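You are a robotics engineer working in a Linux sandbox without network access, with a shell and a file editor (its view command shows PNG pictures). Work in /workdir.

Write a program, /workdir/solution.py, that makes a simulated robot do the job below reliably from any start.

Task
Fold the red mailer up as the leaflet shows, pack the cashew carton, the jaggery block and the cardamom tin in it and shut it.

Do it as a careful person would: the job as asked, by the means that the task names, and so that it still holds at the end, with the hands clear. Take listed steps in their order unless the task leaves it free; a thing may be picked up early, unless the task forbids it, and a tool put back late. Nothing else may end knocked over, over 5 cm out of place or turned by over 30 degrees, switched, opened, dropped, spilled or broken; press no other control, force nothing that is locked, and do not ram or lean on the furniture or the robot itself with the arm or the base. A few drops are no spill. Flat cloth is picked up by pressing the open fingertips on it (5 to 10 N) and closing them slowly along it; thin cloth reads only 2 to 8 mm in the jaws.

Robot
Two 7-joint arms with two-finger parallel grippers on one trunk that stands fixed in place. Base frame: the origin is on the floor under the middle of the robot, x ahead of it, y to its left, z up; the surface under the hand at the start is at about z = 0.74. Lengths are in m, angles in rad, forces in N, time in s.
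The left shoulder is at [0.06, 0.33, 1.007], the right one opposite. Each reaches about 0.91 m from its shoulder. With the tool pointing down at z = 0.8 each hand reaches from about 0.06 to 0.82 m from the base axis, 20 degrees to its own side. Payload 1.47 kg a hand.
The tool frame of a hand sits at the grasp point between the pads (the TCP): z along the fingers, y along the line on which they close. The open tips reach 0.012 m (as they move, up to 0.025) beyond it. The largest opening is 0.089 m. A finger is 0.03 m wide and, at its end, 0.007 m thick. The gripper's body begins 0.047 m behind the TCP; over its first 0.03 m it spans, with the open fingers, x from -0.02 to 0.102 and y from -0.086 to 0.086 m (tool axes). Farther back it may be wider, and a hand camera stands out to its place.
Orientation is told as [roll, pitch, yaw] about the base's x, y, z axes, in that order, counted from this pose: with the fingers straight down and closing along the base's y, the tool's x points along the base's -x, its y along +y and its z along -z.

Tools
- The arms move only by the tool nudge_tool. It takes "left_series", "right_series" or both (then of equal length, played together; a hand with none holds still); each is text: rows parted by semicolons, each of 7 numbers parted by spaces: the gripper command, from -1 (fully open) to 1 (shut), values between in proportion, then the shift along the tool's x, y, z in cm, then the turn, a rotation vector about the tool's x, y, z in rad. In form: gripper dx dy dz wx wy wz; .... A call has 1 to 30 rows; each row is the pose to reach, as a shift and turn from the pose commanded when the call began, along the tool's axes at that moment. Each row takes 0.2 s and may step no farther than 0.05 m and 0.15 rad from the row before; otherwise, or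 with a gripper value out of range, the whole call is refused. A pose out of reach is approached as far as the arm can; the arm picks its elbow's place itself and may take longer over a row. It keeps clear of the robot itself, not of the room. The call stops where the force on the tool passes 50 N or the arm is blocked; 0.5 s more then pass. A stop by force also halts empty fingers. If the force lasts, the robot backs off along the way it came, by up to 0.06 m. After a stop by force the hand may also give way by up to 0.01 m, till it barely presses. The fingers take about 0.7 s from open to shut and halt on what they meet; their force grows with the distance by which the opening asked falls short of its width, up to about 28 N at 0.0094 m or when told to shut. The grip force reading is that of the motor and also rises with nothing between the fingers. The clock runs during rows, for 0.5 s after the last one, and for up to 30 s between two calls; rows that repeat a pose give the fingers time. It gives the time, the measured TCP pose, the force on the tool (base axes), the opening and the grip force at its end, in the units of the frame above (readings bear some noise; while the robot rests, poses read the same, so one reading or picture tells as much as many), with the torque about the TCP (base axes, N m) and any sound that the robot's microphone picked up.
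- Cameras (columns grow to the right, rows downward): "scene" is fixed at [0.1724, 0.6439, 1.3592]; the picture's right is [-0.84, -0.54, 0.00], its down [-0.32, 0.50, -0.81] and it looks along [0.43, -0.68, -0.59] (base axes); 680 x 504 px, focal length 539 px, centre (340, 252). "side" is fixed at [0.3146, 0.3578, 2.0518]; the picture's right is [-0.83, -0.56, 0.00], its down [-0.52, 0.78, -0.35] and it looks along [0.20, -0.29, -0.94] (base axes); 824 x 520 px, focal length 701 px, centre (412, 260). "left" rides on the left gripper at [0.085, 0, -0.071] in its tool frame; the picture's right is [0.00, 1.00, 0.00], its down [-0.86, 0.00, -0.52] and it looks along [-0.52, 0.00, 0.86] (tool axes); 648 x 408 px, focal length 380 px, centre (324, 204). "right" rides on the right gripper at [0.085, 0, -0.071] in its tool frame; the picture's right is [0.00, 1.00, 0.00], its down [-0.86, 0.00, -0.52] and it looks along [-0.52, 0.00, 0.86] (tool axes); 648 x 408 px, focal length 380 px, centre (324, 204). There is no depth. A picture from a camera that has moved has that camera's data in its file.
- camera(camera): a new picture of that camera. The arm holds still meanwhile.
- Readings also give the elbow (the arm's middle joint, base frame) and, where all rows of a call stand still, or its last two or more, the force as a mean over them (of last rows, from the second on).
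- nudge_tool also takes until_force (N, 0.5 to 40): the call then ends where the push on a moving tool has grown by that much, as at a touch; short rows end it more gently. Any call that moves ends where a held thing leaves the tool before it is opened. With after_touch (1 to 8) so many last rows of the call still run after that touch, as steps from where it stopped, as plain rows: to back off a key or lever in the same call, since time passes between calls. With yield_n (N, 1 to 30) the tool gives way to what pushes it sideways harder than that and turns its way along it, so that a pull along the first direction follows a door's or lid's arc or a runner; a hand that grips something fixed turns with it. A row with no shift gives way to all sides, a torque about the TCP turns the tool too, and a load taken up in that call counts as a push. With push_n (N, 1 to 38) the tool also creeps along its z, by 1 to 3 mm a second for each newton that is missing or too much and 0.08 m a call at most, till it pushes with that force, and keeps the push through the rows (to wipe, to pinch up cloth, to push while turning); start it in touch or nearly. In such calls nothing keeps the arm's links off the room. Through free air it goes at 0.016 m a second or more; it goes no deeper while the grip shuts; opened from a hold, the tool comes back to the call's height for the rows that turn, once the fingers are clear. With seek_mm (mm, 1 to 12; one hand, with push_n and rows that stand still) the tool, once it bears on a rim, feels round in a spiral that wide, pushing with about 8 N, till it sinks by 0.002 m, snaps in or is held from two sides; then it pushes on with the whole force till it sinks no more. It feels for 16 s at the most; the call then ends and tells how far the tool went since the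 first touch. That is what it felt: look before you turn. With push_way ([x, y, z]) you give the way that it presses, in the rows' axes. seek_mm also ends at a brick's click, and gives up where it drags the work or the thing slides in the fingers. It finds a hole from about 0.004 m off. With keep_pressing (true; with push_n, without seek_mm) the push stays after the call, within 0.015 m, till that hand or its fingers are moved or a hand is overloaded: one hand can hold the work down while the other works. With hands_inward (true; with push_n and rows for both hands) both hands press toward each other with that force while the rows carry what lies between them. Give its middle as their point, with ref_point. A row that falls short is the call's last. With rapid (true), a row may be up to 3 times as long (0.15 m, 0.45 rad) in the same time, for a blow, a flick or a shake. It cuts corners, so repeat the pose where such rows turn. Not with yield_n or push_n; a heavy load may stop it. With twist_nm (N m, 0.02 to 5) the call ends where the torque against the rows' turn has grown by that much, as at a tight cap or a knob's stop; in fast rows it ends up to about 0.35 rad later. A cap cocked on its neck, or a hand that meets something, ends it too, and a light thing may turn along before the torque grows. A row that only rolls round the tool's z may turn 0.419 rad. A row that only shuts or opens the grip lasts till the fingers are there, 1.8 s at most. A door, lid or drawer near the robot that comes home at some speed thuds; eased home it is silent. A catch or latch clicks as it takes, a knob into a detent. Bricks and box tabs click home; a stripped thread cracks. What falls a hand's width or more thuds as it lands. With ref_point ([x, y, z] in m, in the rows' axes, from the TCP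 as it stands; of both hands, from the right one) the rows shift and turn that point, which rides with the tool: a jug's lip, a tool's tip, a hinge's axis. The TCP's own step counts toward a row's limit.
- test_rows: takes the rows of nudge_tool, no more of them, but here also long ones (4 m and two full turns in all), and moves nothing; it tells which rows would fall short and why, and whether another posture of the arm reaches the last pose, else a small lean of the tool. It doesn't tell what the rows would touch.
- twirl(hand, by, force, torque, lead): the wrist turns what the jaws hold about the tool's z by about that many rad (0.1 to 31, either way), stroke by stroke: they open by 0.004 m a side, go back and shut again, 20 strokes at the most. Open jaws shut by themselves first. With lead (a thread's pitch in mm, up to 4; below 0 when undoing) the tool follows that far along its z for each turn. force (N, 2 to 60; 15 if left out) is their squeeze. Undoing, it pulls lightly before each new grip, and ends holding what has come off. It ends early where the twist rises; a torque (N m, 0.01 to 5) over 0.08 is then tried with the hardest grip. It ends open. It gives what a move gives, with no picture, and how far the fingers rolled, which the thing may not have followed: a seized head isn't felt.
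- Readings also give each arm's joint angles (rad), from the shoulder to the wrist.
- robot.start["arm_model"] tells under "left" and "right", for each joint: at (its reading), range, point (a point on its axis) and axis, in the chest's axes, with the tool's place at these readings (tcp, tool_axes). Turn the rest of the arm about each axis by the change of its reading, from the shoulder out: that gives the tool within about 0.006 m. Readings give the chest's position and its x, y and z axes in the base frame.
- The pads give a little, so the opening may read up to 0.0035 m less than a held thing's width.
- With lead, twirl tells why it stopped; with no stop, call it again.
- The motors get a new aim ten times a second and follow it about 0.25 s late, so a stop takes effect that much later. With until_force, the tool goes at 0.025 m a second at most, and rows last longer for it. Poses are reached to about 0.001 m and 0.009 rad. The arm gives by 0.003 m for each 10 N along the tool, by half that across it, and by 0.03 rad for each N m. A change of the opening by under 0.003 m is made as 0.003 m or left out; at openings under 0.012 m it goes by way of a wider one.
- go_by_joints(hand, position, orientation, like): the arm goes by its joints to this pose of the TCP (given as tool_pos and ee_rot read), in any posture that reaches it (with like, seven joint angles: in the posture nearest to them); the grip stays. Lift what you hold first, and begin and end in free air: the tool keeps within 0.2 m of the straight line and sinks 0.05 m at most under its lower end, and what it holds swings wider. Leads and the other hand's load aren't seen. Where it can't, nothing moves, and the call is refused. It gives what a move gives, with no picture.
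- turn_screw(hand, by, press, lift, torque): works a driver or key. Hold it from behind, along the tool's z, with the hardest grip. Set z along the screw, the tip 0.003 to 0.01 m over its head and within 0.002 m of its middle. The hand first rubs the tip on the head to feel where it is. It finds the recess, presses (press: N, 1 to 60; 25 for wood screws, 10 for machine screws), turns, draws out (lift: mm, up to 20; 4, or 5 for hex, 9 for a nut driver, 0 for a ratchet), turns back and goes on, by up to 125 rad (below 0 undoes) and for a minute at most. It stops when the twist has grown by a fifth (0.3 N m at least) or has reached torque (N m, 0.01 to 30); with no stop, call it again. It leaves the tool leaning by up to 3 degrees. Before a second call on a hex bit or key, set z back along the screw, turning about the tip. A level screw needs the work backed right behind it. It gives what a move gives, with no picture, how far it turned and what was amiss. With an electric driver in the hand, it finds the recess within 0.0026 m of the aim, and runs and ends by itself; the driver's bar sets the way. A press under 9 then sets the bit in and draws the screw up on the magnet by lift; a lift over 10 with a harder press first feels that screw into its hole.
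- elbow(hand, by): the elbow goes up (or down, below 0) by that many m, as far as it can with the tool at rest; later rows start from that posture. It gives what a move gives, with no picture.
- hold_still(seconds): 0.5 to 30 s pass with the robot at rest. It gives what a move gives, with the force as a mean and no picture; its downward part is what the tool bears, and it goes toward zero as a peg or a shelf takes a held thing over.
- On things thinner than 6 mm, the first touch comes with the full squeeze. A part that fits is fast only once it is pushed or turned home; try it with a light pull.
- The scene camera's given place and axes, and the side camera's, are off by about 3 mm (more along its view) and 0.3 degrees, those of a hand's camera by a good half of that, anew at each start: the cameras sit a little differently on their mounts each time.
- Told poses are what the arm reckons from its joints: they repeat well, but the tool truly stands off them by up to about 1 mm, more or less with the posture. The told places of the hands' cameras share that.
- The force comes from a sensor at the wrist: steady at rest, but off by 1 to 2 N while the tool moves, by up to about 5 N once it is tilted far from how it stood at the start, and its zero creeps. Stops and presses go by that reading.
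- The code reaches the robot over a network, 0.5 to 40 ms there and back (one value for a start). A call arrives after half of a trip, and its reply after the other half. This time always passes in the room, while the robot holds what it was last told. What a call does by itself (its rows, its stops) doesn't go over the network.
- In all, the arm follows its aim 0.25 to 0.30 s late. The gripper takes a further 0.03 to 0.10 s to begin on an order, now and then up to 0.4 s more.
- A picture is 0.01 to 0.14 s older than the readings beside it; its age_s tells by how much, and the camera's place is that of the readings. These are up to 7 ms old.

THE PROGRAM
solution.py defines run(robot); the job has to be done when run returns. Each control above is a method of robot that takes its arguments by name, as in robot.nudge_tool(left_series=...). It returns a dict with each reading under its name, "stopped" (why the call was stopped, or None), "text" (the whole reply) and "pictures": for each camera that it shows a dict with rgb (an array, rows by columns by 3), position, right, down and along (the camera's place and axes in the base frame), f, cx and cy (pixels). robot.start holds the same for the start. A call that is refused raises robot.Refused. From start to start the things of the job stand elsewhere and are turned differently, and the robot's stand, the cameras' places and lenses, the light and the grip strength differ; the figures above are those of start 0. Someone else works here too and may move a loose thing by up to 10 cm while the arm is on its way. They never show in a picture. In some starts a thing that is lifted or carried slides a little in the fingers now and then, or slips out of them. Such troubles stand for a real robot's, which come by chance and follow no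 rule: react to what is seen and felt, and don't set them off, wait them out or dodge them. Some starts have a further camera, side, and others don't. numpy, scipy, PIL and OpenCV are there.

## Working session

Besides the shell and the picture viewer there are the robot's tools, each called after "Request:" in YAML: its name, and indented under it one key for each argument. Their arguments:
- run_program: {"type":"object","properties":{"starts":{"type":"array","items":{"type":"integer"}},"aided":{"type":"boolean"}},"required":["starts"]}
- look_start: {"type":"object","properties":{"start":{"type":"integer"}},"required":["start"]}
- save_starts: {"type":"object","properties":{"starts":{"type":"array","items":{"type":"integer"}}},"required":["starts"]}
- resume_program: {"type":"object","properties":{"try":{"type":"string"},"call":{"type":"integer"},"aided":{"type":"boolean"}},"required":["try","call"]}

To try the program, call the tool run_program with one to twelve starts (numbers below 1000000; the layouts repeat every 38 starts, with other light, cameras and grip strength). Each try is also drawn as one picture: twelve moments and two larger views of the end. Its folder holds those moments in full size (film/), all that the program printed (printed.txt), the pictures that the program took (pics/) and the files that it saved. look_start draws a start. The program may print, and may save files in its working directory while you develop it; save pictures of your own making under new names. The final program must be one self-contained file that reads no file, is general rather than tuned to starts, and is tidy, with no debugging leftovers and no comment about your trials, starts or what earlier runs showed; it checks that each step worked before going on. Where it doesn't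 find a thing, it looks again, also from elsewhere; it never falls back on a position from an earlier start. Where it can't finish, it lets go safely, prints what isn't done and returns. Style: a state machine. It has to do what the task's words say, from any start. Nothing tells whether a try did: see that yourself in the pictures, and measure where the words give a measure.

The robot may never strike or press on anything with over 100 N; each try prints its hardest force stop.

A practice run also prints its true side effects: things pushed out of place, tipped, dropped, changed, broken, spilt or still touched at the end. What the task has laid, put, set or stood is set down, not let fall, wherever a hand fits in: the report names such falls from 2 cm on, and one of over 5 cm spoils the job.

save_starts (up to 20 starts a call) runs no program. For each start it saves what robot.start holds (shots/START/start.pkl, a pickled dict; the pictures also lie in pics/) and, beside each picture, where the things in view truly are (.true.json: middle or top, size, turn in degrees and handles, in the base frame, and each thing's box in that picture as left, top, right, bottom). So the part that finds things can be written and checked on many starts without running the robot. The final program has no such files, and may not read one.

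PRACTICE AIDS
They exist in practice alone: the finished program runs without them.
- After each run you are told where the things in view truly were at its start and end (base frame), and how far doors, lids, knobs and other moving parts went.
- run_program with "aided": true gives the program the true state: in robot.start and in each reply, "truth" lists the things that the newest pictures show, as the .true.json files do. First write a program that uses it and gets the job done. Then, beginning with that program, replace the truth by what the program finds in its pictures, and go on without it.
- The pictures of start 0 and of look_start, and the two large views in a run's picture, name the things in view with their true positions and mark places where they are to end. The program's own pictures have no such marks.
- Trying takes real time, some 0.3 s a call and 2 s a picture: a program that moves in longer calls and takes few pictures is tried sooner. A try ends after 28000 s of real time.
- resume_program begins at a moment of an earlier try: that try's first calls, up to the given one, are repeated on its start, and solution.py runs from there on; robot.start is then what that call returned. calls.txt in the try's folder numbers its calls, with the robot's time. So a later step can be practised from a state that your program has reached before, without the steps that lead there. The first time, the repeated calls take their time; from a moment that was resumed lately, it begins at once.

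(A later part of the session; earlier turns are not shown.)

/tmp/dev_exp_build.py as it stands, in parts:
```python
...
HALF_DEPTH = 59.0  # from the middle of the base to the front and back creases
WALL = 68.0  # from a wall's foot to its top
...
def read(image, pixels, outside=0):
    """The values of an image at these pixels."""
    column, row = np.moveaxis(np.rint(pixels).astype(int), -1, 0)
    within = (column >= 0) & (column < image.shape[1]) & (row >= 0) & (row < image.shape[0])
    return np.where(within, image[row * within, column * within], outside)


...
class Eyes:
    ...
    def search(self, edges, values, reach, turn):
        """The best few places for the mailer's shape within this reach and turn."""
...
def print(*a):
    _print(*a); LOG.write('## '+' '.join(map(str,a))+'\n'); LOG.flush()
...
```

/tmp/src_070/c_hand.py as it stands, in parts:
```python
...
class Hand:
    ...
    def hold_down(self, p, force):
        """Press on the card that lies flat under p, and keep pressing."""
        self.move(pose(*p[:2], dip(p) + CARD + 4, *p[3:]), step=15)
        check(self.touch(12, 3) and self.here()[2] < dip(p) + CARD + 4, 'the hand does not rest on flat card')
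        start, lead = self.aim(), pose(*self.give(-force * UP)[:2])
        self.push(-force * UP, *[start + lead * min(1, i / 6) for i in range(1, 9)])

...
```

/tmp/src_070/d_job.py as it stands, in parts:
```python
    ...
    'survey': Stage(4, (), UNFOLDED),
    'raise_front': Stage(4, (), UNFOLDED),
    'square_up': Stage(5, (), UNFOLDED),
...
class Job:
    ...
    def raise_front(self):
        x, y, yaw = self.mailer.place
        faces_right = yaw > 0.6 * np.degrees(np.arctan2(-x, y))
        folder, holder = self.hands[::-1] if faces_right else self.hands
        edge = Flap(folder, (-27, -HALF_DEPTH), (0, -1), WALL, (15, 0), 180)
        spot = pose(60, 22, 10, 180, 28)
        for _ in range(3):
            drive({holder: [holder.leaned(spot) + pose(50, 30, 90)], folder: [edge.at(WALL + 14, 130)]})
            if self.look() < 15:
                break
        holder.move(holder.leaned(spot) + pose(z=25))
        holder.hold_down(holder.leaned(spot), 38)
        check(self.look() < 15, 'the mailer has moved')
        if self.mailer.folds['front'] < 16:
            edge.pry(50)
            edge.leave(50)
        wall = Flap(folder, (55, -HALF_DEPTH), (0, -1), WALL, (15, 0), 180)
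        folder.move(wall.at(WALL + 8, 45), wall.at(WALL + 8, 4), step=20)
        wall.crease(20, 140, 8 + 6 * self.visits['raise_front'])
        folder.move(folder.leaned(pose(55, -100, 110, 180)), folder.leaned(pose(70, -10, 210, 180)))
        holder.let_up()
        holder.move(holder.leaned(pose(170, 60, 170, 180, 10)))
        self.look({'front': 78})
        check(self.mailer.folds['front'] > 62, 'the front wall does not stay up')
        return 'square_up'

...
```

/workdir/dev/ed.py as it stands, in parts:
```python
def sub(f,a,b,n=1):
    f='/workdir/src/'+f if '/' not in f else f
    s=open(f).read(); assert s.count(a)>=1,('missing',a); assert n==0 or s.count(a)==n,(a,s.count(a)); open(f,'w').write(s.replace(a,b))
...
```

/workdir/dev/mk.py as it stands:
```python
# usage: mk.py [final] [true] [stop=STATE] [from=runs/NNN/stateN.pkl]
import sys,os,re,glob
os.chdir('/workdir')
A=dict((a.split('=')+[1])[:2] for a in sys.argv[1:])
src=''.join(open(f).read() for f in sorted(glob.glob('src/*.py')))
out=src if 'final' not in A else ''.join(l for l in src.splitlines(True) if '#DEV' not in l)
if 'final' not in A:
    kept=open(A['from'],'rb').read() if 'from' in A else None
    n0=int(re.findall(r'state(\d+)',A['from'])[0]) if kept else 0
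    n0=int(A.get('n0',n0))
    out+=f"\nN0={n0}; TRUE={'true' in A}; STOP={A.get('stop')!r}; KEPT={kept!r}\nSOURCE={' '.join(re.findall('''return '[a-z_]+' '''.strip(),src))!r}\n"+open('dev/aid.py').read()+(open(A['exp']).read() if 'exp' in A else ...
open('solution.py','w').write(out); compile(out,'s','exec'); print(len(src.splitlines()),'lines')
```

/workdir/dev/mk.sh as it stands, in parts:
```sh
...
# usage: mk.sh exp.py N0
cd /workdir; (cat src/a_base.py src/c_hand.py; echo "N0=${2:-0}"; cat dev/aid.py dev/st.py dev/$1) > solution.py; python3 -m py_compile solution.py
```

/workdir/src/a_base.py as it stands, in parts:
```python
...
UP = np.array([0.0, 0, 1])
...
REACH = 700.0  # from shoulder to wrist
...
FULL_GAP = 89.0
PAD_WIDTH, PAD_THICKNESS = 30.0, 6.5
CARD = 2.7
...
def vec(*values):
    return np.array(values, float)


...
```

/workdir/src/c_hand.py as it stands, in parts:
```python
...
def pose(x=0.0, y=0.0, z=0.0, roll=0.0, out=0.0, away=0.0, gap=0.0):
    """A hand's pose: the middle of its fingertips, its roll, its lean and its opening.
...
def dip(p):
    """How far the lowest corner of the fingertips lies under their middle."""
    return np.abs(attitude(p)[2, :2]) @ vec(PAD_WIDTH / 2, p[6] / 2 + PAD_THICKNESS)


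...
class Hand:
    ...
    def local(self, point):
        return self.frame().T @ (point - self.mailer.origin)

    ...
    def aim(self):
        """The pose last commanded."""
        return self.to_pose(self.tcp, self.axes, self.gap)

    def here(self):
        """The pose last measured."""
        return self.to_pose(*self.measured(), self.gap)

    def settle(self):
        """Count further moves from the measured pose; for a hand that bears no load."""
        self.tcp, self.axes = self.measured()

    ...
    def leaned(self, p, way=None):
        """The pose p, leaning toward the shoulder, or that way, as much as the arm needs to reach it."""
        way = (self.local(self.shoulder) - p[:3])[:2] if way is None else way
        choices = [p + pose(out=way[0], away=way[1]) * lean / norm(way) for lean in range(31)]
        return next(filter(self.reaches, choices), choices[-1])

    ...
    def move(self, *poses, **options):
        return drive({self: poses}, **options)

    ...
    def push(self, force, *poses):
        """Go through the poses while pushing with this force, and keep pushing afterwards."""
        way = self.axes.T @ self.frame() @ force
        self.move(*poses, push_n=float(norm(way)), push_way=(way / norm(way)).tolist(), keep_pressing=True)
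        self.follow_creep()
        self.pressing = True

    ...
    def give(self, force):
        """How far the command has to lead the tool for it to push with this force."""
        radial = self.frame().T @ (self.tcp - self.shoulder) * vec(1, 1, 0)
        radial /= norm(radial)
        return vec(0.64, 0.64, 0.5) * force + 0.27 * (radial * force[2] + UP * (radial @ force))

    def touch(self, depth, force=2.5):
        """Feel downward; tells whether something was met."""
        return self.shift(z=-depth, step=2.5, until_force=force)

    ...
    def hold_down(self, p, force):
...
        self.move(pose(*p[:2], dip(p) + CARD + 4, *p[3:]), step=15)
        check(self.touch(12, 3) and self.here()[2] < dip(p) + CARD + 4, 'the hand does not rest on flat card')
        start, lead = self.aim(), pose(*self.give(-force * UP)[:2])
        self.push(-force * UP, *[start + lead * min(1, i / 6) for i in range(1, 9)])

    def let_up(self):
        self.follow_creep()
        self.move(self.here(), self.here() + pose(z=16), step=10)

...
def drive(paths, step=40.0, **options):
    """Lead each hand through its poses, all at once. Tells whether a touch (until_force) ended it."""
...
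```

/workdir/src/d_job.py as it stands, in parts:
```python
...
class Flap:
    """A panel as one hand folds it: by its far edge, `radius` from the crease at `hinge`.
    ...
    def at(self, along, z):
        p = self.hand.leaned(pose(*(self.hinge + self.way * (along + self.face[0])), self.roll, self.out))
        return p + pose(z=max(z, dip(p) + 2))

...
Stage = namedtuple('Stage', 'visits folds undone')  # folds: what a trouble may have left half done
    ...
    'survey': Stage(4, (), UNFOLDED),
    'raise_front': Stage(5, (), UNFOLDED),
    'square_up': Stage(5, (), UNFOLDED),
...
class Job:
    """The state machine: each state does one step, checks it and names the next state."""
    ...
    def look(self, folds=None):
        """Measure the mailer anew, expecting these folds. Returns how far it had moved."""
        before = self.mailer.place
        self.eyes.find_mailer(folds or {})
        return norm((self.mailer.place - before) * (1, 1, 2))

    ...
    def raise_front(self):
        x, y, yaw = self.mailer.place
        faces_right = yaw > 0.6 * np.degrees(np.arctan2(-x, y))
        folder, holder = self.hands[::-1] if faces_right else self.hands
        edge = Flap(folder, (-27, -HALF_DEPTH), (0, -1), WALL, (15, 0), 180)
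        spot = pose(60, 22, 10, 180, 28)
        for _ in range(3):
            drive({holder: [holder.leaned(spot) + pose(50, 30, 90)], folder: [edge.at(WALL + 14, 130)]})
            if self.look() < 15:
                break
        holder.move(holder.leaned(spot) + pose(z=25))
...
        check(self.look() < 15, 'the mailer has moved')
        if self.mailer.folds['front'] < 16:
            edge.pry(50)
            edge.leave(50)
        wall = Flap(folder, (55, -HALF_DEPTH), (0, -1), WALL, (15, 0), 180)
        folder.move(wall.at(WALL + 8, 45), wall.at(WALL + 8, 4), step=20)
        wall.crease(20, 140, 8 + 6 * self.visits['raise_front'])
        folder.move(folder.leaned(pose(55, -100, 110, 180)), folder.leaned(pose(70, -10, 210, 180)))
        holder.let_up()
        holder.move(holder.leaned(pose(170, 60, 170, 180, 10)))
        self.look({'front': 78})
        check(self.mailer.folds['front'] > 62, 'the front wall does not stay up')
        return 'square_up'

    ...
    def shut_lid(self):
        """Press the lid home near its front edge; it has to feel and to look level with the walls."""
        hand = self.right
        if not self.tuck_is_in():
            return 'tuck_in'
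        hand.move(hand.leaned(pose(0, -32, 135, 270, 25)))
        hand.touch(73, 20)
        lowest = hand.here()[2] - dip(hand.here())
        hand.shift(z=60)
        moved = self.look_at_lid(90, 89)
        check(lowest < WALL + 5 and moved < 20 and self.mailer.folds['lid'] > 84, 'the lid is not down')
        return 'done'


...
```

```bash
cd /workdir && cat src/a_base.py | sed -n 1,67p; grep -n "hold_down" src/*.py; grep -v "s views" runs/077_start5133/log.txt | awk '/## >> square_up/{exit} {print}' | tail -26 | head -18 | sed -E 's/ q\[[^]]*\]//g' | cut -c1-170
python3 - <<'E'
import sys; sys.path.insert(0,'dev')
from ed import sub, between
sub('c_hand.py','''        """Press on the card that lies flat under p, and keep pressing."""
''','''        """Press on the card that lies flat under p, less hard with a stretched arm, and keep pressing."""
        force = min(force, SHOULDER_MOMENT / norm((self.local(self.shoulder) - p[:3])[:2]))
''')
sub('d_job.py',"holder.hold_down(holder.leaned(spot), 38)","holder.hold_down(holder.leaned(spot), 38 - 3 * self.visits['raise_front'])")
sub('d_job.py',"'raise_front': Stage(4,","'raise_front': Stage(5,")
sub('d_job.py',"self.mailer.folds['lid'] > 85","self.mailer.folds['lid'] > 84")
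import re
s=open('src/a_base.py').read()
m=re.search(r'^REACH.*\n',s,re.M) or re.search(r'^.*REACH.*\n',s,re.M)
open('src/a_base.py','w').write(s[:m.end()]+"SHOULDER_MOMENT = 25500.0  # the most that an arm is asked to press with, in N mm\n"+s[m.end():])
E
python3 dev/mk.py stop=square_up
```

```text
"""Fold the red mailer as its leaflet shows, pack the three goods in it and shut it.

Lengths are in mm, angles in degrees and forces in N. The bench frame has x to the robot's
right, y away from it and z up from the table. The mailer's frame sits in the middle of its
base, with y toward the lid.
"""
import re
from collections import Counter, namedtuple

import cv2
import numpy as np
from numpy.linalg import norm
from scipy.linalg import block_diag
from scipy.ndimage import distance_transform_edt, map_coordinates
from scipy.optimize import minimize
from scipy.spatial import ConvexHull
from scipy.spatial.transform import Rotation

TABLE_Z = 740.0
BENCH = np.array([[0.0, -1, 0], [1, 0, 0], [0, 0, 1]])  # base axes -> bench axes
TOOL_DOWN = np.diag([-1.0, 1, -1])
UP = np.array([0.0, 0, 1])
SHOULDER = np.array([0.06, 0.33, 1.007])  # the left one, in the base frame
WRIST = 248.0  # how far behind the TCP the wrist lies
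REACH = 700.0  # from shoulder to wrist
FULL_GAP = 89.0
PAD_WIDTH, PAD_THICKNESS = 30.0, 6.5
CARD = 2.7


class Failed(Exception):
    """A step did not have its effect."""


class Stopped(Failed):
    """A move ran into something."""


def check(condition, complaint):
    if not condition:
        raise Failed(complaint)


def vec(*values):
    return np.array(values, float)


def sin(degrees):
    return np.sin(np.radians(degrees))


def cos(degrees):
    return np.cos(np.radians(degrees))


def turned(x=0.0, y=0.0, z=0.0):
    """The matrix of a rotation vector in degrees."""
    return cv2.Rodrigues(np.radians(vec(x, y, z)))[0]


def steps(start, end, most):
    """Evenly spaced values after start and up to end, at most `most` apart."""
    return np.linspace(start, end, int(np.max(np.abs(np.subtract(end, start))) / most * 0.999) + 2)[1:]


def to_bench(point):
    return BENCH @ (np.array(point) * 1000) - TABLE_Z * UP
src/c_hand.py:171:    def hold_down(self, p, force):
src/d_job.py:253:        holder.hold_down(holder.leaned(spot), 38)
src/d_job.py:315:        right.hold_down(pose(150, -15, 0, 180, 45), 20)
src/d_job.py:327:        hand.hold_down(spot, force)
[58] 116s hold_down<raise_front r[61. 21.5 10.][180 31 -4] F[0.2 -0.2 0.3] w0.0 m[0 0 0]
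[59] 117s touch<hold_down r[60.5 21.6 5.9][180 31 -4] F[-0.1 -0.3 1.2] w0.0 TOUCH m[0 0 0]
[60] 119s push<hold_down r[60.7 21.6 4.1][180 33 -5] F[1.6 -4.6 36.9] w0.0 m[0 0 0]
  look60 s275 at[-296 573 9] d[-0. 0.1 0. ] F1 B1 L-1 e[-0.2 0.2 0.1]
[65] 125s stroke<pry l[-26. -151.2 15.2][180 -1 0] F[0. 0. -0.2] w0.0 m[0 0 0]
[66] 127s stroke<pry l[-25.4 -150. 4.][180 -1 0] F[-0.1 -0. -0.1] w0.0 m[0 0 0]
[67] 128s touch<stroke l[-25. -150. -0.5][180 -1 0] F[0.1 -0.1 -0.1] w0.0 TOUCH m[0 0 0]
[68] 129s stroke<pry l[-24.6 -146.1 -0.9][180 -1 0] F[-0.1 0.1 0.8] w0.0 m[0 0 0]
[69] 130s push<stroke l[-25.3 -142. -0.6][180 -1 1] F[0.6 -14.4 8.] w0.0 m[0 0 0]
[70] 134s push<stroke l[-24.8 -89.7 52.][180 -1 0] F[-0.1 -0. -0.1] w0.0 m[0 1 0] F=5
[71] 135s leave<pry l[-24.9 -137.3 51.][180 -1 0] F[-0.3 -0. -0.1] w0.0 m[0 1 0]
[72] 136s stroke<pry l[-27.4 -149.8 15.7][180 0 0] F[-0.3 -0.1 -0.4] w0.0 m[0 1 0]
[73] 137s stroke<pry l[-27.2 -149.9 5.4][180 0 0] F[-0.2 0.2 -0.3] w0.0 m[0 1 0]
[74] 138s touch<stroke l[-27. -149.8 -0.5][180 0 0] F[-0.2 0.1 0.] w0.0 TOUCH m[0 1 0]
[75] 139s stroke<pry l[-27.6 -145.7 -0.5][180 0 0] F[-0.2 0.1 -0.2] w0.0 m[0 1 0]
[76] 140s push<stroke l[-27.3 -141.3 -0.6][180 0 1] F[-0.8 -12.1 5.9] w0.0 m[0 1 0]
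[77] 144s push<stroke l[-27.6 -117.4 45.8][180 0 1] F[-0.1 -6.4 2.3] w0.0 m[0 1 0] F=51
[78] 145s leave<raise_front l[-27.1 -161.5 46.3][180 0 0] F[0.1 0.1 -0.3] w0.0 m[0 1 0] F=21
1563 lines
```

Request:
run_program:
  starts: [5133,3]
  aided: true

```text
start 5133: the program ran to its end; ended at 195 s after 103 calls; force stops 0; side effects: none; picture: runs/078_start5133/film.png
truly, at the start (base frame, m): red mailer middle [0.572, 0.297, 0.741], turned -81.0 degrees; cashew carton middle [0.644, -0.183, 0.758], turned -151.0 degrees; red mailer inside top [0.576, 0.298, 0.743], turned -81.0 degrees; jaggery block middle [0.593, -0.102, 0.758], turned -144.0 degrees; cardamom tin middle [0.694, -0.264, 0.758], turned -148.0 degrees; red mailer front wall middle [0.48, 0.282, 0.741], turned to 0.0 degrees (shut 90.0, open 0.0); red mailer right front ear middle [0.5, 0.168, 0.741], turned to -0.0 degrees (shut 90.0, open 0.0); goods board middle [0.644, -0.183, 0.744], turned -148.0 degrees; red mailer left front ear middle [0.463, 0.397, 0.741], turned to -0.0 degrees (shut 90.0, open 0.0); red mailer right outer wall middle [0.592, 0.171, 0.741], turned to -0.0 degrees (shut 90.0, open 0.0); red mailer right wall top middle [0.598, 0.134, 0.741], turned to 0.0 degrees (shut 90.0, open 0.0); red mailer left outer wall middle [0.552, 0.423, 0.741], turned to -0.0 degrees (shut 90.0, open 0.0); red mailer right inner wall middle [0.604, 0.098, 0.741], turned to 0.0 degrees (shut 90.0, open 0.0); red mailer left wall top middle [0.546, 0.46, 0.741], turned to 0.0 degrees (shut 90.0, open 0.0); red mailer back wall middle [0.664, 0.312, 0.741], turned to -0.0 degrees (shut 90.0, open 0.0); red mailer left inner wall middle [0.54, 0.496, 0.741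], turned to 0.0 degrees (shut 90.0, open 0.0)
truly, at the end (base frame, m): red mailer middle [0.58, 0.298, 0.742], turned -84.0 degrees; cashew carton middle [0.644, -0.183, 0.758], turned -151.0 degrees; red mailer inside top [0.584, 0.298, 0.743], turned -84.0 degrees; jaggery block middle [0.593, -0.102, 0.758], turned -144.0 degrees; red mailer right wall top middle [0.597, 0.134, 0.742], turned to -0.0 degrees (shut 90.0, open 0.0); red mailer right inner wall middle [0.601, 0.097, 0.742], turned to -0.0 degrees (shut 90.0, open 0.0); red mailer right back ear middle [0.683, 0.192, 0.742], turned to 0.1 degrees (shut 90.0, open 0.0); red mailer right outer wall middle [0.593, 0.171, 0.742], turned to 0.0 degrees (shut 90.0, open 0.0); red mailer right front ear middle [0.528, 0.175, 0.774], turned to -1.0 degrees (shut 90.0, open 0.0); red mailer left front ear middle [0.504, 0.407, 0.774], turned to -1.0 degrees (shut 90.0, open 0.0); red mailer front wall middle [0.516, 0.291, 0.775], turned to 82.0 degrees (shut 90.0, open 0.0); red mailer right lid wing middle [0.775, 0.21, 0.742], turned to 0.0 degrees (shut 90.0, open 0.0); red mailer left outer wall middle [0.566, 0.425, 0.742], turned to -0.0 degrees (shut 90.0, open 0.0); red mailer left wall top middle [0.562, 0.462, 0.742], turned to -0.0 degrees (shut 90.0, open 0.0); red mailer back wall middle [0.672, 0.308, 0.742], turned to 0.0 degrees (shut 90.0, open 0.0); red mailer left back ear middle [0.659, 0.423, 0.742], turned to 0.1 degrees (shut 90.0, open 0.0)
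truly, parts that move: red mailer front wall turns from 90 (shut) to 0 (open) degrees: 0 at the start, 0 to 138.1 on the way, 82 at the end; red mailer right front ear turns from 90 (shut) to 0 (open) degrees: -0 at the start, -6.5 to -0 on the way, -1 at the end; red mailer left front ear turns from 90 (shut) to 0 (open) degrees: -0 at the start, -6.5 to -0 on the way, -1 at the end; red mailer right outer wall turns from 90 (shut) to 0 (open) degrees: -0 at the start, -0 to 0.1 on the way, 0 at the end; red mailer right wall top turns from 90 (shut) to 0 (open) degrees: 0 at the start, 0 to 0 on the way, -0 at the end; red mailer left outer wall turns from 90 (shut) to 0 (open) degrees: -0 at the start, -0 to 0.1 on the way, -0 at the end; red mailer right inner wall turns from 90 (shut) to 0 (open) degrees: 0 at the start, 0 to 0 on the way, -0 at the end; red mailer left wall top turns from 90 (shut) to 0 (open) degrees: 0 at the start, 0 to 0 on the way, -0 at the end
raise_front: the front wall does not stay up
The mailer is folded, packed and shut.
end F=82 B=0 lfe=-1 lO=-0 lT=-0 rfe=-1 rbe=0 rO=0 rT=-0 rI=-0 L=-0 rW=0 lbe=0 lI=0

start 3: the program ran to its end; ended at 172 s after 89 calls; force stops 0; side effects: none; picture: runs/078_start3/film.png
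truly, at the start (base frame, m): red mailer middle [0.572, 0.297, 0.741], turned -81.0 degrees; cashew carton middle [0.644, -0.183, 0.758], turned -151.0 degrees; red mailer inside top [0.576, 0.298, 0.743], turned -81.0 degrees; jaggery block middle [0.593, -0.102, 0.758], turned -144.0 degrees; cardamom tin middle [0.694, -0.264, 0.758], turned -148.0 degrees; goods board middle [0.644, -0.183, 0.744], turned -148.0 degrees; red mailer right front ear middle [0.5, 0.168, 0.741], turned to -0.0 degrees (shut 90.0, open 0.0); red mailer front wall middle [0.48, 0.282, 0.741], turned to 0.0 degrees (shut 90.0, open 0.0); red mailer right outer wall middle [0.592, 0.171, 0.741], turned to -0.0 degrees (shut 90.0, open 0.0); folded red t-shirt middle [0.662, -0.568, 0.771], turned -89.0 degrees; red mailer right wall top middle [0.598, 0.134, 0.741], turned to 0.0 degrees (shut 90.0, open 0.0); folded teal t-shirt middle [0.665, -0.564, 0.75], turned -91.0 degrees; red mailer right inner wall middle [0.604, 0.098, 0.741], turned to 0.0 degrees (shut 90.0, open 0.0); red mailer left front ear middle [0.463, 0.397, 0.741], turned to -0.0 degrees (shut 90.0, open 0.0); red mailer right back ear middle [0.681, 0.197, 0.741], turned to 0.0 degrees (shut 90.0, open 0.0); red mailer left outer wall middle [0.552, 0.423, 0.741], turned to -0.0 degrees (shut 90.0, open 0.0)
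truly, at the end (base frame, m): red mailer middle [0.578, 0.297, 0.742], turned -83.0 degrees; cashew carton middle [0.644, -0.183, 0.758], turned -151.0 degrees; red mailer inside top [0.582, 0.298, 0.743], turned -83.0 degrees; jaggery block middle [0.593, -0.102, 0.758], turned -144.0 degrees; cardamom tin middle [0.694, -0.264, 0.758], turned -148.0 degrees; red mailer right wall top middle [0.598, 0.134, 0.742], turned to -0.0 degrees (shut 90.0, open 0.0); red mailer right inner wall middle [0.603, 0.097, 0.742], turned to -0.0 degrees (shut 90.0, open 0.0); red mailer right back ear middle [0.683, 0.193, 0.742], turned to 0.1 degrees (shut 90.0, open 0.0); red mailer right outer wall middle [0.594, 0.171, 0.742], turned to 0.0 degrees (shut 90.0, open 0.0); red mailer right front ear middle [0.529, 0.174, 0.774], turned to -1.1 degrees (shut 90.0, open 0.0); red mailer left front ear middle [0.5, 0.405, 0.774], turned to -1.1 degrees (shut 90.0, open 0.0); red mailer front wall middle [0.515, 0.29, 0.775], turned to 81.9 degrees (shut 90.0, open 0.0); red mailer right lid wing middle [0.775, 0.213, 0.742], turned to 0.0 degrees (shut 90.0, open 0.0); red mailer left outer wall middle [0.563, 0.424, 0.742], turned to 0.0 degrees (shut 90.0, open 0.0); red mailer left wall top middle [0.558, 0.461, 0.742], turned to 0.0 degrees (shut 90.0, open 0.0); red mailer back wall middle [0.671, 0.309, 0.742], turned to -0.0 degrees (shut 90.0, open 0.0)
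truly, parts that move: red mailer right front ear turns from 90 (shut) to 0 (open) degrees: -0 at the start, -6.3 to -0 on the way, -1.1 at the end; red mailer front wall turns from 90 (shut) to 0 (open) degrees: 0 at the start, 0 to 138 on the way, 81.9 at the end; red mailer right outer wall turns from 90 (shut) to 0 (open) degrees: -0 at the start, -0 to -0 on the way, 0 at the end; red mailer right wall top turns from 90 (shut) to 0 (open) degrees: 0 at the start, 0 to 0 on the way, -0 at the end; red mailer right inner wall turns from 90 (shut) to 0 (open) degrees: 0 at the start, 0 to 0 on the way, -0 at the end; red mailer left front ear turns from 90 (shut) to 0 (open) degrees: -0 at the start, -6.3 to -0 on the way, -1.1 at the end; red mailer right back ear turns from 90 (shut) to 0 (open) degrees: 0 at the start, 0 to 0.1 on the way, 0.1 at the end; red mailer left outer wall turns from 90 (shut) to 0 (open) degrees: -0 at the start, -0 to -0 on the way, 0 at the end
raise_front: the front wall does not stay up
The mailer is folded, packed and shut.
end F=82 lfe=-1 lO=0 rfe=-1 rbe=0 rO=0 rT=-0 rI=-0 B=-0 lT=0 L=-0 rW=0 lbe=0 lI=0
```

```bash
cd /workdir && for s in 5133 3; do grep -v "s views" runs/078_start$s/log.txt | sed -E 's/ q\[[^]]*\]//g' | cut -c1-170 | sed -n 8,34p; done
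```

```text
## >> raise_front [6] 3s
[7] 31s raise_front l[-37.4 -164.5 168.9][135 0 0] F[-0.4 0.1 0.3] w21.1 r[171. -3.3 132.8][150 25 -3] F[0.2 0.5 0.2] w15.6 m[0 0 0]
[8] 33s raise_front l[-26.9 -155. 130.5][180 0 0] F[0.1 0.3 0.1] w0.0 r[109.5 50.5 99.9][180 31 -4] F[0.1 0.1 0.1] w0.0 m[0 0 0]
  look8 s330 at[-298 572 9] d[-0.8 0.4 0. ] F0 B1 L-1 e[-0.7 0. -0.1]
[13] 38s raise_front r[60. 21.2 34.6][180 31 -4] F[0.2 -0.1 0.4] w0.0 m[1 0 0]
[14] 39s hold_down<raise_front r[59.9 20.2 10.6][180 31 -4] F[-0.1 -0.2 0.] w0.0 m[1 0 0]
[15] 40s touch<hold_down r[60. 20.3 5.9][180 31 -4] F[-0.1 -0.1 0.7] w0.0 TOUCH m[1 0 0]
[16] 43s push<hold_down r[60. 20.3 4.1][180 33 -5] F[3.7 -5. 31.5] w0.0 m[1 0 0]
  look16 s287 at[-298 572 9] d[-0. 0. 0.] F0 B1 L-1 e[-0.8 0. -0.1]
[21] 48s stroke<pry l[-28.1 -149.3 16.3][180 0 0] F[-0.1 0.2 -0.2] w0.0 m[1 0 0]
[22] 49s stroke<pry l[-28.3 -149.1 6.][180 0 0] F[-0.1 0.3 0.] w0.0 m[1 0 0]
[23] 50s touch<stroke l[-27.5 -149.8 -0.6][180 0 0] F[-0. 0.1 -0.1] w0.0 TOUCH m[1 0 0]
[24] 51s stroke<pry l[-28. -145.6 -0.2][180 0 0] F[-0.1 -0.1 0.] w0.0 m[1 0 0]
[25] 52s push<stroke l[-28.6 -142. -0.5][180 0 1] F[-1. -14.2 7.2] w0.0 m[1 0 0]
[26] 56s push<stroke l[-27.5 -52.5 51.1][180 0 0] F[-0.2 0.3 -0.1] w0.0 m[1 2 -1]
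[27] 58s leave<pry l[-27.5 -99.4 51.9][180 0 0] F[-0.3 0.2 -0.2] w0.0 m[1 2 -1]
[28] 59s stroke<pry l[-27.2 -149.4 14.7][180 0 0] F[-0. 0.2 -0.4] w0.0 m[1 2 -1]
[29] 60s stroke<pry l[-27. -150. 4.3][180 0 0] F[-0.1 0.1 0.2] w0.0 m[1 2 -1]
[30] 61s touch<stroke l[-26.9 -150.6 -0.7][180 0 0] F[0. -0.1 0.] w0.0 TOUCH m[1 2 -1]
[31] 62s stroke<pry l[-27. -145.8 -0.8][180 0 0] F[-0.1 0.1 -0.4] w0.0 m[1 2 -1]
[32] 64s push<stroke l[-26.8 -140. -0.7][180 0 1] F[0.4 -14.8 8.5] w0.0 m[1 2 -1]
[33] 67s push<stroke l[-26.8 -77.8 46.3][180 0 0] F[-0.4 0.3 -0.1] w0.0 m[1 5 -1]
[34] 68s leave<pry l[-27.1 -126.2 46.2][180 0 0] F[-0.1 0.2 -0.4] w0.0 m[1 5 -1]
[35] 69s stroke<pry l[-27.2 -149.2 15.1][180 0 0] F[-0.2 0.1 -0.3] w0.0 m[1 5 -1]
[36] 70s stroke<pry l[-27.5 -149.2 4.9][180 0 0] F[-0. 0.3 0.] w0.0 m[1 5 -1]
[37] 71s touch<stroke l[-27.5 -149.7 -0.9][180 0 0] F[-0.5 -1.5 2.8] w0.0 TOUCH m[1 5 -1]
[38] 72s stroke<pry l[-27.1 -146. -0.4][180 0 0] F[0.1 0.2 -0.1] w0.0 m[1 5 -1]
## >> raise_front [6] 3s
[7] 32s raise_front l[-37.7 -165. 168.9][134 0 0] F[-0.1 -0.3 0.5] w21.6 r[172.2 -0.9 132.8][151 25 -3] F[0.3 -0. -0.2] w15.6 m[3 1 0]
[8] 35s raise_front l[-28.2 -155.6 131.][180 0 0] F[-0.1 -0. 0.3] w0.0 r[111.3 52.6 98.1][180 31 -4] F[0.1 -0. -0.2] w0.0 m[3 1 0]
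  look8 s331 at[-298 571 9] d[1.3 0.7 0.1] F0 B0 L-1 e[-1.3 -0.7 -0. ]
[13] 40s raise_front r[59.4 22.2 36.2][180 31 -4] F[0. 0. -0.2] w0.0 m[1 1 0]
[14] 42s hold_down<raise_front r[59.5 21.9 10.9][180 31 -4] F[0.2 -0. 0.] w0.0 m[1 1 0]
[15] 44s touch<hold_down r[59.5 21.7 5.8][180 31 -4] F[0.3 -0. 1.1] w0.0 TOUCH m[1 1 0]
[16] 46s push<hold_down r[59.5 21.6 4.][180 33 -5] F[3.6 -6.1 31.2] w0.0 m[1 1 0]
  look16 s263 at[-298 571 9] d[-0.2 -0. -0. ] F-0 B0 L-1 e[-1.4 -0.8 -0.1]
[21] 51s stroke<pry l[-28.9 -150.3 16.3][180 0 0] F[0.2 -0.1 0.5] w0.0 m[1 1 0]
[22] 52s stroke<pry l[-26.8 -149.7 4.8][180 0 0] F[-0.2 -0.3 0.2] w0.0 m[1 1 0]
[23] 53s touch<stroke l[-27. -150.6 -0.3][180 0 0] F[-0.2 -0.1 0.4] w0.0 TOUCH m[1 1 0]
[24] 54s stroke<pry l[-27.5 -145.6 0.2][180 0 0] F[0.1 -0.2 0.4] w0.0 m[1 1 0]
[25] 55s push<stroke l[-26.5 -140.4 -0.4][180 0 1] F[-0.4 -12.7 6.1] w0.0 m[2 2 0]
[26] 59s push<stroke l[-26.7 -72.8 52.][180 0 0] F[-0.3 -0.1 0.2] w0.0 m[2 5 -1]
[27] 60s leave<pry l[-27.2 -120.2 52.][180 0 0] F[-0.1 -0.1 0.1] w0.0 m[2 5 -1]
[28] 61s stroke<pry l[-27. -150.2 15.6][180 0 0] F[-0.2 -0.4 -0.1] w0.0 m[2 5 -1]
[29] 62s stroke<pry l[-27. -150.5 5.4][180 0 0] F[-0. -0.5 0.2] w0.0 m[2 5 -1]
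[30] 63s touch<stroke l[-27. -150.5 -0.8][180 0 0] F[-0.2 0.8 1.6] w0.0 TOUCH m[2 5 -1]
[31] 64s stroke<pry l[-26.1 -146.5 -0.2][180 0 0] F[-0.4 -0.4 0.3] w0.0 m[2 5 -1]
[32] 66s push<stroke l[-26.1 -137.2 -0.1][180 0 1] F[0.3 -14.6 7.6] w0.0 m[2 5 -1]
[33] 69s push<stroke l[-26.5 -83.2 46.5][180 0 0] F[-0.4 -0.5 0.3] w0.0 m[1 8 -2]
[34] 70s leave<pry l[-27. -131.5 46.3][180 0 0] F[-0.5 -0.2 0.2] w0.0 m[1 8 -2]
[35] 71s stroke<pry l[-26.8 -149.3 15.6][180 0 0] F[-0.4 0.1 -0.2] w0.0 m[1 8 -2]
[36] 72s stroke<pry l[-27.1 -149.5 5.2][180 0 0] F[-0.3 -0. 0.1] w0.0 m[1 8 -2]
[37] 73s touch<stroke l[-26.9 -149.3 0.][180 0 0] F[-0.1 -0.2 0.4] w0.0 TOUCH m[1 8 -2]
[38] 74s stroke<pry l[-26.5 -145.8 0.2][180 0 0] F[-0.1 -0.2 0.2] w0.0 m[1 8 -2]
```

```bash
cd /workdir && cp /tmp/src_070/a_base.py /tmp/src_070/c_hand.py src/ && python3 - <<'E'
import sys; sys.path.insert(0,'dev')
from ed import sub
sub('d_job.py',"holder.hold_down(holder.leaned(spot), 38 - 3 * self.visits['raise_front'])","holder.hold_down(holder.leaned(spot), 38)")
E
cat > /tmp/e4.py <<'E'

def _exp(self):
    folder,h=self.hands
    edge = Flap(folder, (-27, -HALF_DEPTH), (0, -1), WALL, (15, 0), 180)
    spot = pose(60, 22, 10, 180, 28)
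    drive({h: [h.leaned(spot) + pose(50, 30, 90)], folder: [edge.at(WALL + 14, 130)]})
    self.look()
    for rep in range(4):
      for var in 'ABCD':
        p=h.leaned(spot+(pose(12,-14) if var=='D' else 0))
        h.move(p+pose(z=20)); h.settle()
        h.move(pose(*p[:2], dip(p) + CARD + 4, *p[3:]), step=15); h.touch(12,3)
        try:
            done=0
            for force in {'A':[38],'B':[26,38],'C':[35.5],'D':[38]}[var]:
                start, lead = h.aim(), pose(*h.give(-(force-done) * UP)[:2]); done=force
                h.push(-force * UP, *[start + lead * min(1, i / 6) for i in range(1, 9)])
            print(var,'ok',np.round(h.force(),1),np.round((h.here()-p)[[0,1,4]],1))
        except Failed as e: print(var,'STOP',str(e)[:50])
        h.let_up()
    return 'done'
Job.raise_front=_exp
E
python3 dev/mk.py exp=/tmp/e4.py
```

```text
1561 lines
```

Request:
run_program:
  starts: [5133]
  aided: true

```text
start 5133: the program ran to its end; ended at 161 s after 96 calls; force stops 0; side effects: none; picture: runs/079_start5133/film.png
truly, at the start (base frame, m): red mailer middle [0.572, 0.297, 0.741], turned -81.0 degrees; cashew carton middle [0.644, -0.183, 0.758], turned -151.0 degrees; red mailer inside top [0.576, 0.298, 0.743], turned -81.0 degrees; jaggery block middle [0.593, -0.102, 0.758], turned -144.0 degrees; cardamom tin middle [0.694, -0.264, 0.758], turned -148.0 degrees; red mailer front wall middle [0.48, 0.282, 0.741], turned to 0.0 degrees (shut 90.0, open 0.0); red mailer right front ear middle [0.5, 0.168, 0.741], turned to -0.0 degrees (shut 90.0, open 0.0); goods board middle [0.644, -0.183, 0.744], turned -148.0 degrees; red mailer left front ear middle [0.463, 0.397, 0.741], turned to -0.0 degrees (shut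 90.0, open 0.0); red mailer right outer wall middle [0.592, 0.171, 0.741], turned to -0.0 degrees (shut 90.0, open 0.0); red mailer right wall top middle [0.598, 0.134, 0.741], turned to 0.0 degrees (shut 90.0, open 0.0); red mailer left outer wall middle [0.552, 0.423, 0.741], turned to -0.0 degrees (shut 90.0, open 0.0); red mailer right inner wall middle [0.604, 0.098, 0.741], turned to 0.0 degrees (shut 90.0, open 0.0); red mailer left wall top middle [0.546, 0.46, 0.741], turned to 0.0 degrees (shut 90.0, open 0.0); red mailer back wall middle [0.664, 0.312, 0.741], turned to -0.0 degrees (shut 90.0, open 0.0); red mailer left inner wall middle [0.54, 0.496, 0.741], turned to 0.0 degrees (shut 90.0, open 0.0)
truly, at the end (base frame, m): red mailer middle [0.567, 0.293, 0.741], turned -81.0 degrees; cashew carton middle [0.644, -0.183, 0.758], turned -151.0 degrees; red mailer inside top [0.571, 0.294, 0.743], turned -81.0 degrees; jaggery block middle [0.593, -0.102, 0.758], turned -144.0 degrees; cardamom tin middle [0.694, -0.264, 0.758], turned -148.0 degrees; red mailer right outer wall middle [0.586, 0.167, 0.742], turned to 0.0 degrees (shut 90.0, open 0.0); red mailer right back ear middle [0.675, 0.192, 0.742], turned to 0.0 degrees (shut 90.0, open 0.0); red mailer right wall top middle [0.592, 0.13, 0.742], turned to 0.0 degrees (shut 90.0, open 0.0); red mailer right front ear middle [0.494, 0.164, 0.742], turned to 0.0 degrees (shut 90.0, open 0.0); red mailer back wall middle [0.659, 0.307, 0.741], turned to -0.0 degrees (shut 90.0, open 0.0); red mailer right inner wall middle [0.597, 0.094, 0.742], turned to -0.0 degrees (shut 90.0, open 0.0); red mailer front wall middle [0.475, 0.279, 0.742], turned to 0.0 degrees (shut 90.0, open 0.0); red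 mailer right lid wing middle [0.766, 0.215, 0.742], turned to 0.0 degrees (shut 90.0, open 0.0); red mailer lid middle [0.749, 0.321, 0.741], turned to 0.0 degrees (shut 90.0, open 0.0); red mailer left outer wall middle [0.547, 0.419, 0.742], turned to 0.0 degrees (shut 90.0, open 0.0); red mailer left back ear middle [0.64, 0.422, 0.742], turned to 0.0 degrees (shut 90.0, open 0.0)
truly, parts that move: red mailer front wall turns from 90 (shut) to 0 (open) degrees: 0 at the start, 0 to 0 on the way, 0 at the end; red mailer right front ear turns from 90 (shut) to 0 (open) degrees: -0 at the start, -0 to -0 on the way, 0 at the end; red mailer left front ear turns from 90 (shut) to 0 (open) degrees: -0 at the start, -0 to -0 on the way, 0 at the end; red mailer right outer wall turns from 90 (shut) to 0 (open) degrees: -0 at the start, -0 to -0 on the way, 0 at the end; red mailer right wall top turns from 90 (shut) to 0 (open) degrees: 0 at the start, 0 to 0 on the way, 0 at the end; red mailer left outer wall turns from 90 (shut) to 0 (open) degrees: -0 at the start, -0 to -0 on the way, 0 at the end; red mailer right inner wall turns from 90 (shut) to 0 (open) degrees: 0 at the start, 0 to 0 on the way, -0 at the end; red mailer left wall top turns from 90 (shut) to 0 (open) degrees: 0 at the start, 0 to 0 on the way, 0 at the end
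A STOP stopped in row 8 (right hand): the arm was blocked
B STOP stopped in row 8 (right hand): the arm was blocked
C ok [ 2.9 -4.8 34.1] [-0.1  0.2  1.9]
D STOP stopped in row 8 (right hand): the arm was blocked
A STOP stopped in row 8 (right hand): the arm was blocked
B STOP stopped in row 8 (right hand): the arm was blocked
C ok [ 2.4 -5.4 33.7] [-0.3 -0.1  2. ]
D STOP stopped in row 8 (right hand): the arm was blocked
A STOP stopped in row 8 (right hand): the arm was blocked
B STOP stopped in row 8 (right hand): the arm was blocked
C ok [ 3.5 -5.2 34.1] [0.9 0.1 2. ]
D STOP stopped in row 8 (right hand): the arm was blocked
A STOP stopped in row 8 (right hand): the arm was blocked
B STOP stopped in row 8 (right hand): the arm was blocked
C ok [ 3.2 -5.2 34.1] [1.1 1.2 2. ]
D STOP stopped in row 8 (right hand): the arm was blocked
The mailer is folded, packed and shut.
end F=0 B=-0 lfe=0 lO=0 lT=0 rfe=0 rbe=0 rO=0 rT=0 rI=-0 L=0 rW=0 lbe=0
```

```bash
cd /workdir && for d in runs/069_start* runs/077_start*; do echo "$(basename $d) $(grep -m1 look $d/log.txt | grep -o 'at\[[^]]*\]') $(awk '/## >> square_up/{exit} {print}' $d/log.txt | grep 'push<hold_down' | tail -1 | grep -oE ' [lr]\[|\]\[[^]]*\] F\[[^]]*\]' | tr -d '\n') strokes: $(awk '/## >> square_up/{exit} {print}' $d/log.txt | grep 'leave<' | grep -oE 'm\[[^]]*\]' | tr '\n' ' ')"; done; sed -n 322,330p src/d_job.py
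```

```text
069_start23 at[-143 499 4]  r[][180 29 -1] F[2. -2.1 37.7] strokes: m[-1 2 -1] m[-1 2 0] 
069_start25 at[-84 456 3]  r[][180 29 -1] F[0.8 -2.9 37.7] strokes: m[0 2 0] m[0 2 0] 
069_start26 at[-94 507 32]  l[][180 30 0] F[-0.1 -1.9 38.3] strokes: m[-1 0 0] 
069_start27 at[-68 512 -5]  r[][179 30 -1] F[0.5 -4.5 38.2] strokes: m[0 1 0] 
069_start28 at[-233 507 12]  r[][179 30 -1] F[3. -4. 37.4] strokes: m[1 1 -1] 
069_start280 at[-86 510 -8]  r[][180 30 -1] F[1.9 -2.4 38.3] strokes: m[0 2 0] 
069_start29 at[-102 503 28]  l[][180 30 -1] F[-1.5 -0.8 38.4] strokes: m[0 1 0] 
069_start31 at[-184 529 18]  l[][180 29 -1] F[-0.9 -1.9 38.1] strokes: m[0 1 0] 
069_start321 at[-191 519 -21]  r[][180 30 -1] F[6.7 -2.5 37.1] strokes: m[0 1 0] m[0 1 0] 
069_start33 at[-126 453 5]  r[][179 30 -1] F[-0.2 -2.1 36.8] strokes: m[1 1 0] 
069_start35 at[-125 416 -2]  r[][180 29 -1] F[0.2 -3.3 37.] strokes: m[0 1 0] 
069_start36 at[-132 503 -1]  r[][180 30 -1] F[1.5 -3.2 37.6] strokes: m[1 2 -1] 
077_start10268 at[-168 537 20]  l[][179 29 -1] F[-1.7 -1.7 37.8] strokes: m[0 0 0] 
077_start12322 at[-117 433 -36]  r[][180 31 -1] F[3.4 -0.3 37.1] strokes: m[0 0 0] 
077_start13349 at[-172 511 -14]  r[][180 30 -1] F[3.7 -3.6 37.2] strokes: m[0 1 0] 
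077_start25 at[-84 456 3]  r[][180 30 -1] F[-0.4 -2.4 38.5] strokes: m[0 1 0] 
077_start28 at[-233 507 12]  r[][180 30 -1] F[3.1 -4.2 37.] strokes: m[1 0 0] 
077_start321 at[-191 519 -21]  r[][180 30 -1] F[6.3 -4. 38.8] strokes: m[0 1 0] m[-1 1 0] 
077_start5133 at[-297 572 9]  r[][180 33 -5] F[1.6 -4.6 36.9] strokes: m[0 1 0] m[0 1 0] 
077_start6160 at[-241 603 41]  l[][180 30 -1] F[-2.5 0.1 37.2] strokes: m[0 0 0] m[0 0 0] 

    def hold_base(self, hand, roll, force):
        spot = hand.leaned(pose(25, -3, 10, roll, 22, gap=30), (1, 0))
        hand.move(spot + pose(z=85), spot + pose(z=25), step=30)
        hand.settle()
        hand.hold_down(spot, force)

    def fold_ears(self, hand):
        """Bend both ears of this side in until they stay there; the other hand holds the base."""
```

```bash
cd /workdir && python3 - <<'E'
import sys; sys.path.insert(0,'dev')
from ed import sub
sub('c_hand.py','''        start, lead = self.aim(), pose(*self.give(-force * UP)[:2])
        self.push(-force * UP, *[start + lead * min(1, i / 6) for i in range(1, 9)])
''','''        self.brace(-force * UP)

    def brace(self, force):
        """Press down, and lead the tool so that it also pushes with the level part of this force."""
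        start, lead = self.aim(), pose(*self.give(force + self.force())[:2])
        self.push(force * UP, *[start + lead * min(1, i / 6) for i in range(1, 9)])
''')
E
cat > /tmp/e4.py <<'E'

def _exp(self):
    folder,h=self.hands
    edge = Flap(folder, (-27, -HALF_DEPTH), (0, -1), WALL, (15, 0), 180)
    spot = pose(60, 22, 10, 180, 28)
    drive({h: [h.leaned(spot) + pose(50, 30, 90)], folder: [edge.at(WALL + 14, 130)]})
    self.look()
    for rep in range(2):
      for force,pull in ((36.5,0),(35.5,0),(35.5,3),(34,0),(34,3),(32,3)):
        p=h.leaned(spot)
        h.move(p+pose(z=20)); h.settle()
        try:
            h.hold_down(p,force); a=np.round(h.force(),1); l=np.round((h.aim()-h.here())[:3],1)
            h.brace(vec(0,-pull,-force))
            print(force,pull,'ok',a,l,np.round(h.force(),1),np.round((h.aim()-h.here())[:3],1))
        except Failed as e: print(force,pull,'STOP',str(e)[:20])
        h.let_up()
    return 'done'
Job.raise_front=_exp
E
python3 dev/mk.py exp=/tmp/e4.py
```

```text
1565 lines
```

Request:
run_program:
  starts: [5133]
  aided: true

```text
start 5133: the program ran to its end; ended at 150 s after 83 calls; force stops 0; side effects: none; picture: runs/080_start5133/film.png
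truly, at the start (base frame, m): red mailer middle [0.572, 0.297, 0.741], turned -81.0 degrees; cashew carton middle [0.644, -0.183, 0.758], turned -151.0 degrees; red mailer inside top [0.576, 0.298, 0.743], turned -81.0 degrees; jaggery block middle [0.593, -0.102, 0.758], turned -144.0 degrees; cardamom tin middle [0.694, -0.264, 0.758], turned -148.0 degrees; red mailer front wall middle [0.48, 0.282, 0.741], turned to 0.0 degrees (shut 90.0, open 0.0); red mailer right front ear middle [0.5, 0.168, 0.741], turned to -0.0 degrees (shut 90.0, open 0.0); goods board middle [0.644, -0.183, 0.744], turned -148.0 degrees; red mailer left front ear middle [0.463, 0.397, 0.741], turned to -0.0 degrees (shut 90.0, open 0.0); red mailer right outer wall middle [0.592, 0.171, 0.741], turned to -0.0 degrees (shut 90.0, open 0.0); red mailer right wall top middle [0.598, 0.134, 0.741], turned to 0.0 degrees (shut 90.0, open 0.0); red mailer left outer wall middle [0.552, 0.423, 0.741], turned to -0.0 degrees (shut 90.0, open 0.0); red mailer right inner wall middle [0.604, 0.098, 0.741], turned to 0.0 degrees (shut 90.0, open 0.0); red mailer left wall top middle [0.546, 0.46, 0.741], turned to 0.0 degrees (shut 90.0, open 0.0); red mailer back wall middle [0.664, 0.312, 0.741], turned to -0.0 degrees (shut 90.0, open 0.0); red mailer left inner wall middle [0.54, 0.496, 0.741], turned to 0.0 degrees (shut 90.0, open 0.0)
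truly, at the end (base frame, m): red mailer middle [0.573, 0.297, 0.741], turned -81.0 degrees; cashew carton middle [0.644, -0.183, 0.758], turned -151.0 degrees; red mailer inside top [0.577, 0.298, 0.743], turned -81.0 degrees; jaggery block middle [0.593, -0.102, 0.758], turned -144.0 degrees; cardamom tin middle [0.694, -0.264, 0.758], turned -148.0 degrees; red mailer right outer wall middle [0.594, 0.171, 0.742], turned to 0.0 degrees (shut 90.0, open 0.0); red mailer right back ear middle [0.682, 0.197, 0.742], turned to 0.0 degrees (shut 90.0, open 0.0); red mailer right wall top middle [0.6, 0.135, 0.742], turned to -0.0 degrees (shut 90.0, open 0.0); red mailer back wall middle [0.665, 0.312, 0.741], turned to -0.0 degrees (shut 90.0, open 0.0); red mailer right front ear middle [0.501, 0.168, 0.742], turned to 0.0 degrees (shut 90.0, open 0.0); red mailer right inner wall middle [0.605, 0.098, 0.742], turned to -0.0 degrees (shut 90.0, open 0.0); red mailer front wall middle [0.481, 0.282, 0.742], turned to 0.0 degrees (shut 90.0, open 0.0); red mailer right lid wing middle [0.773, 0.221, 0.742], turned to 0.0 degrees (shut 90.0, open 0.0); red mailer lid middle [0.755, 0.327, 0.741], turned to 0.0 degrees (shut 90.0, open 0.0); red mailer left outer wall middle [0.552, 0.423, 0.742], turned to 0.0 degrees (shut 90.0, open 0.0); red mailer left back ear middle [0.645, 0.427, 0.742], turned to 0.0 degrees (shut 90.0, open 0.0)
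truly, parts that move: red mailer front wall turns from 90 (shut) to 0 (open) degrees: 0 at the start, 0 to 0 on the way, 0 at the end; red mailer right front ear turns from 90 (shut) to 0 (open) degrees: -0 at the start, -0 to -0 on the way, 0 at the end; red mailer left front ear turns from 90 (shut) to 0 (open) degrees: -0 at the start, -0 to -0 on the way, -0 at the end; red mailer right outer wall turns from 90 (shut) to 0 (open) degrees: -0 at the start, -0 to -0 on the way, 0 at the end; red mailer right wall top turns from 90 (shut) to 0 (open) degrees: 0 at the start, 0 to 0 on the way, -0 at the end; red mailer left outer wall turns from 90 (shut) to 0 (open) degrees: -0 at the start, -0 to -0 on the way, 0 at the end; red mailer right inner wall turns from 90 (shut) to 0 (open) degrees: 0 at the start, 0 to 0 on the way, -0 at the end; red mailer left wall top turns from 90 (shut) to 0 (open) degrees: 0 at the start, 0 to 0 on the way, 0 at the end
36.5 0 STOP stopped in row 8 (ri
35.5 0 STOP stopped in row 8 (ri
35.5 3 STOP stopped in row 8 (ri
34 0 STOP stopped in row 8 (ri
34 3 STOP stopped in row 8 (ri
32 3 STOP stopped in row 8 (ri
36.5 0 STOP stopped in row 8 (ri
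35.5 0 STOP stopped in row 8 (ri
35.5 3 STOP stopped in row 8 (ri
34 0 STOP stopped in row 8 (ri
34 3 STOP stopped in row 8 (ri
32 3 STOP stopped in row 8 (ri
The mailer is folded, packed and shut.
end F=0 B=-0 lfe=-0 lO=0 lT=0 rfe=0 rbe=0 rO=0 rT=-0 rI=-0 L=0 rW=0 lbe=0
```

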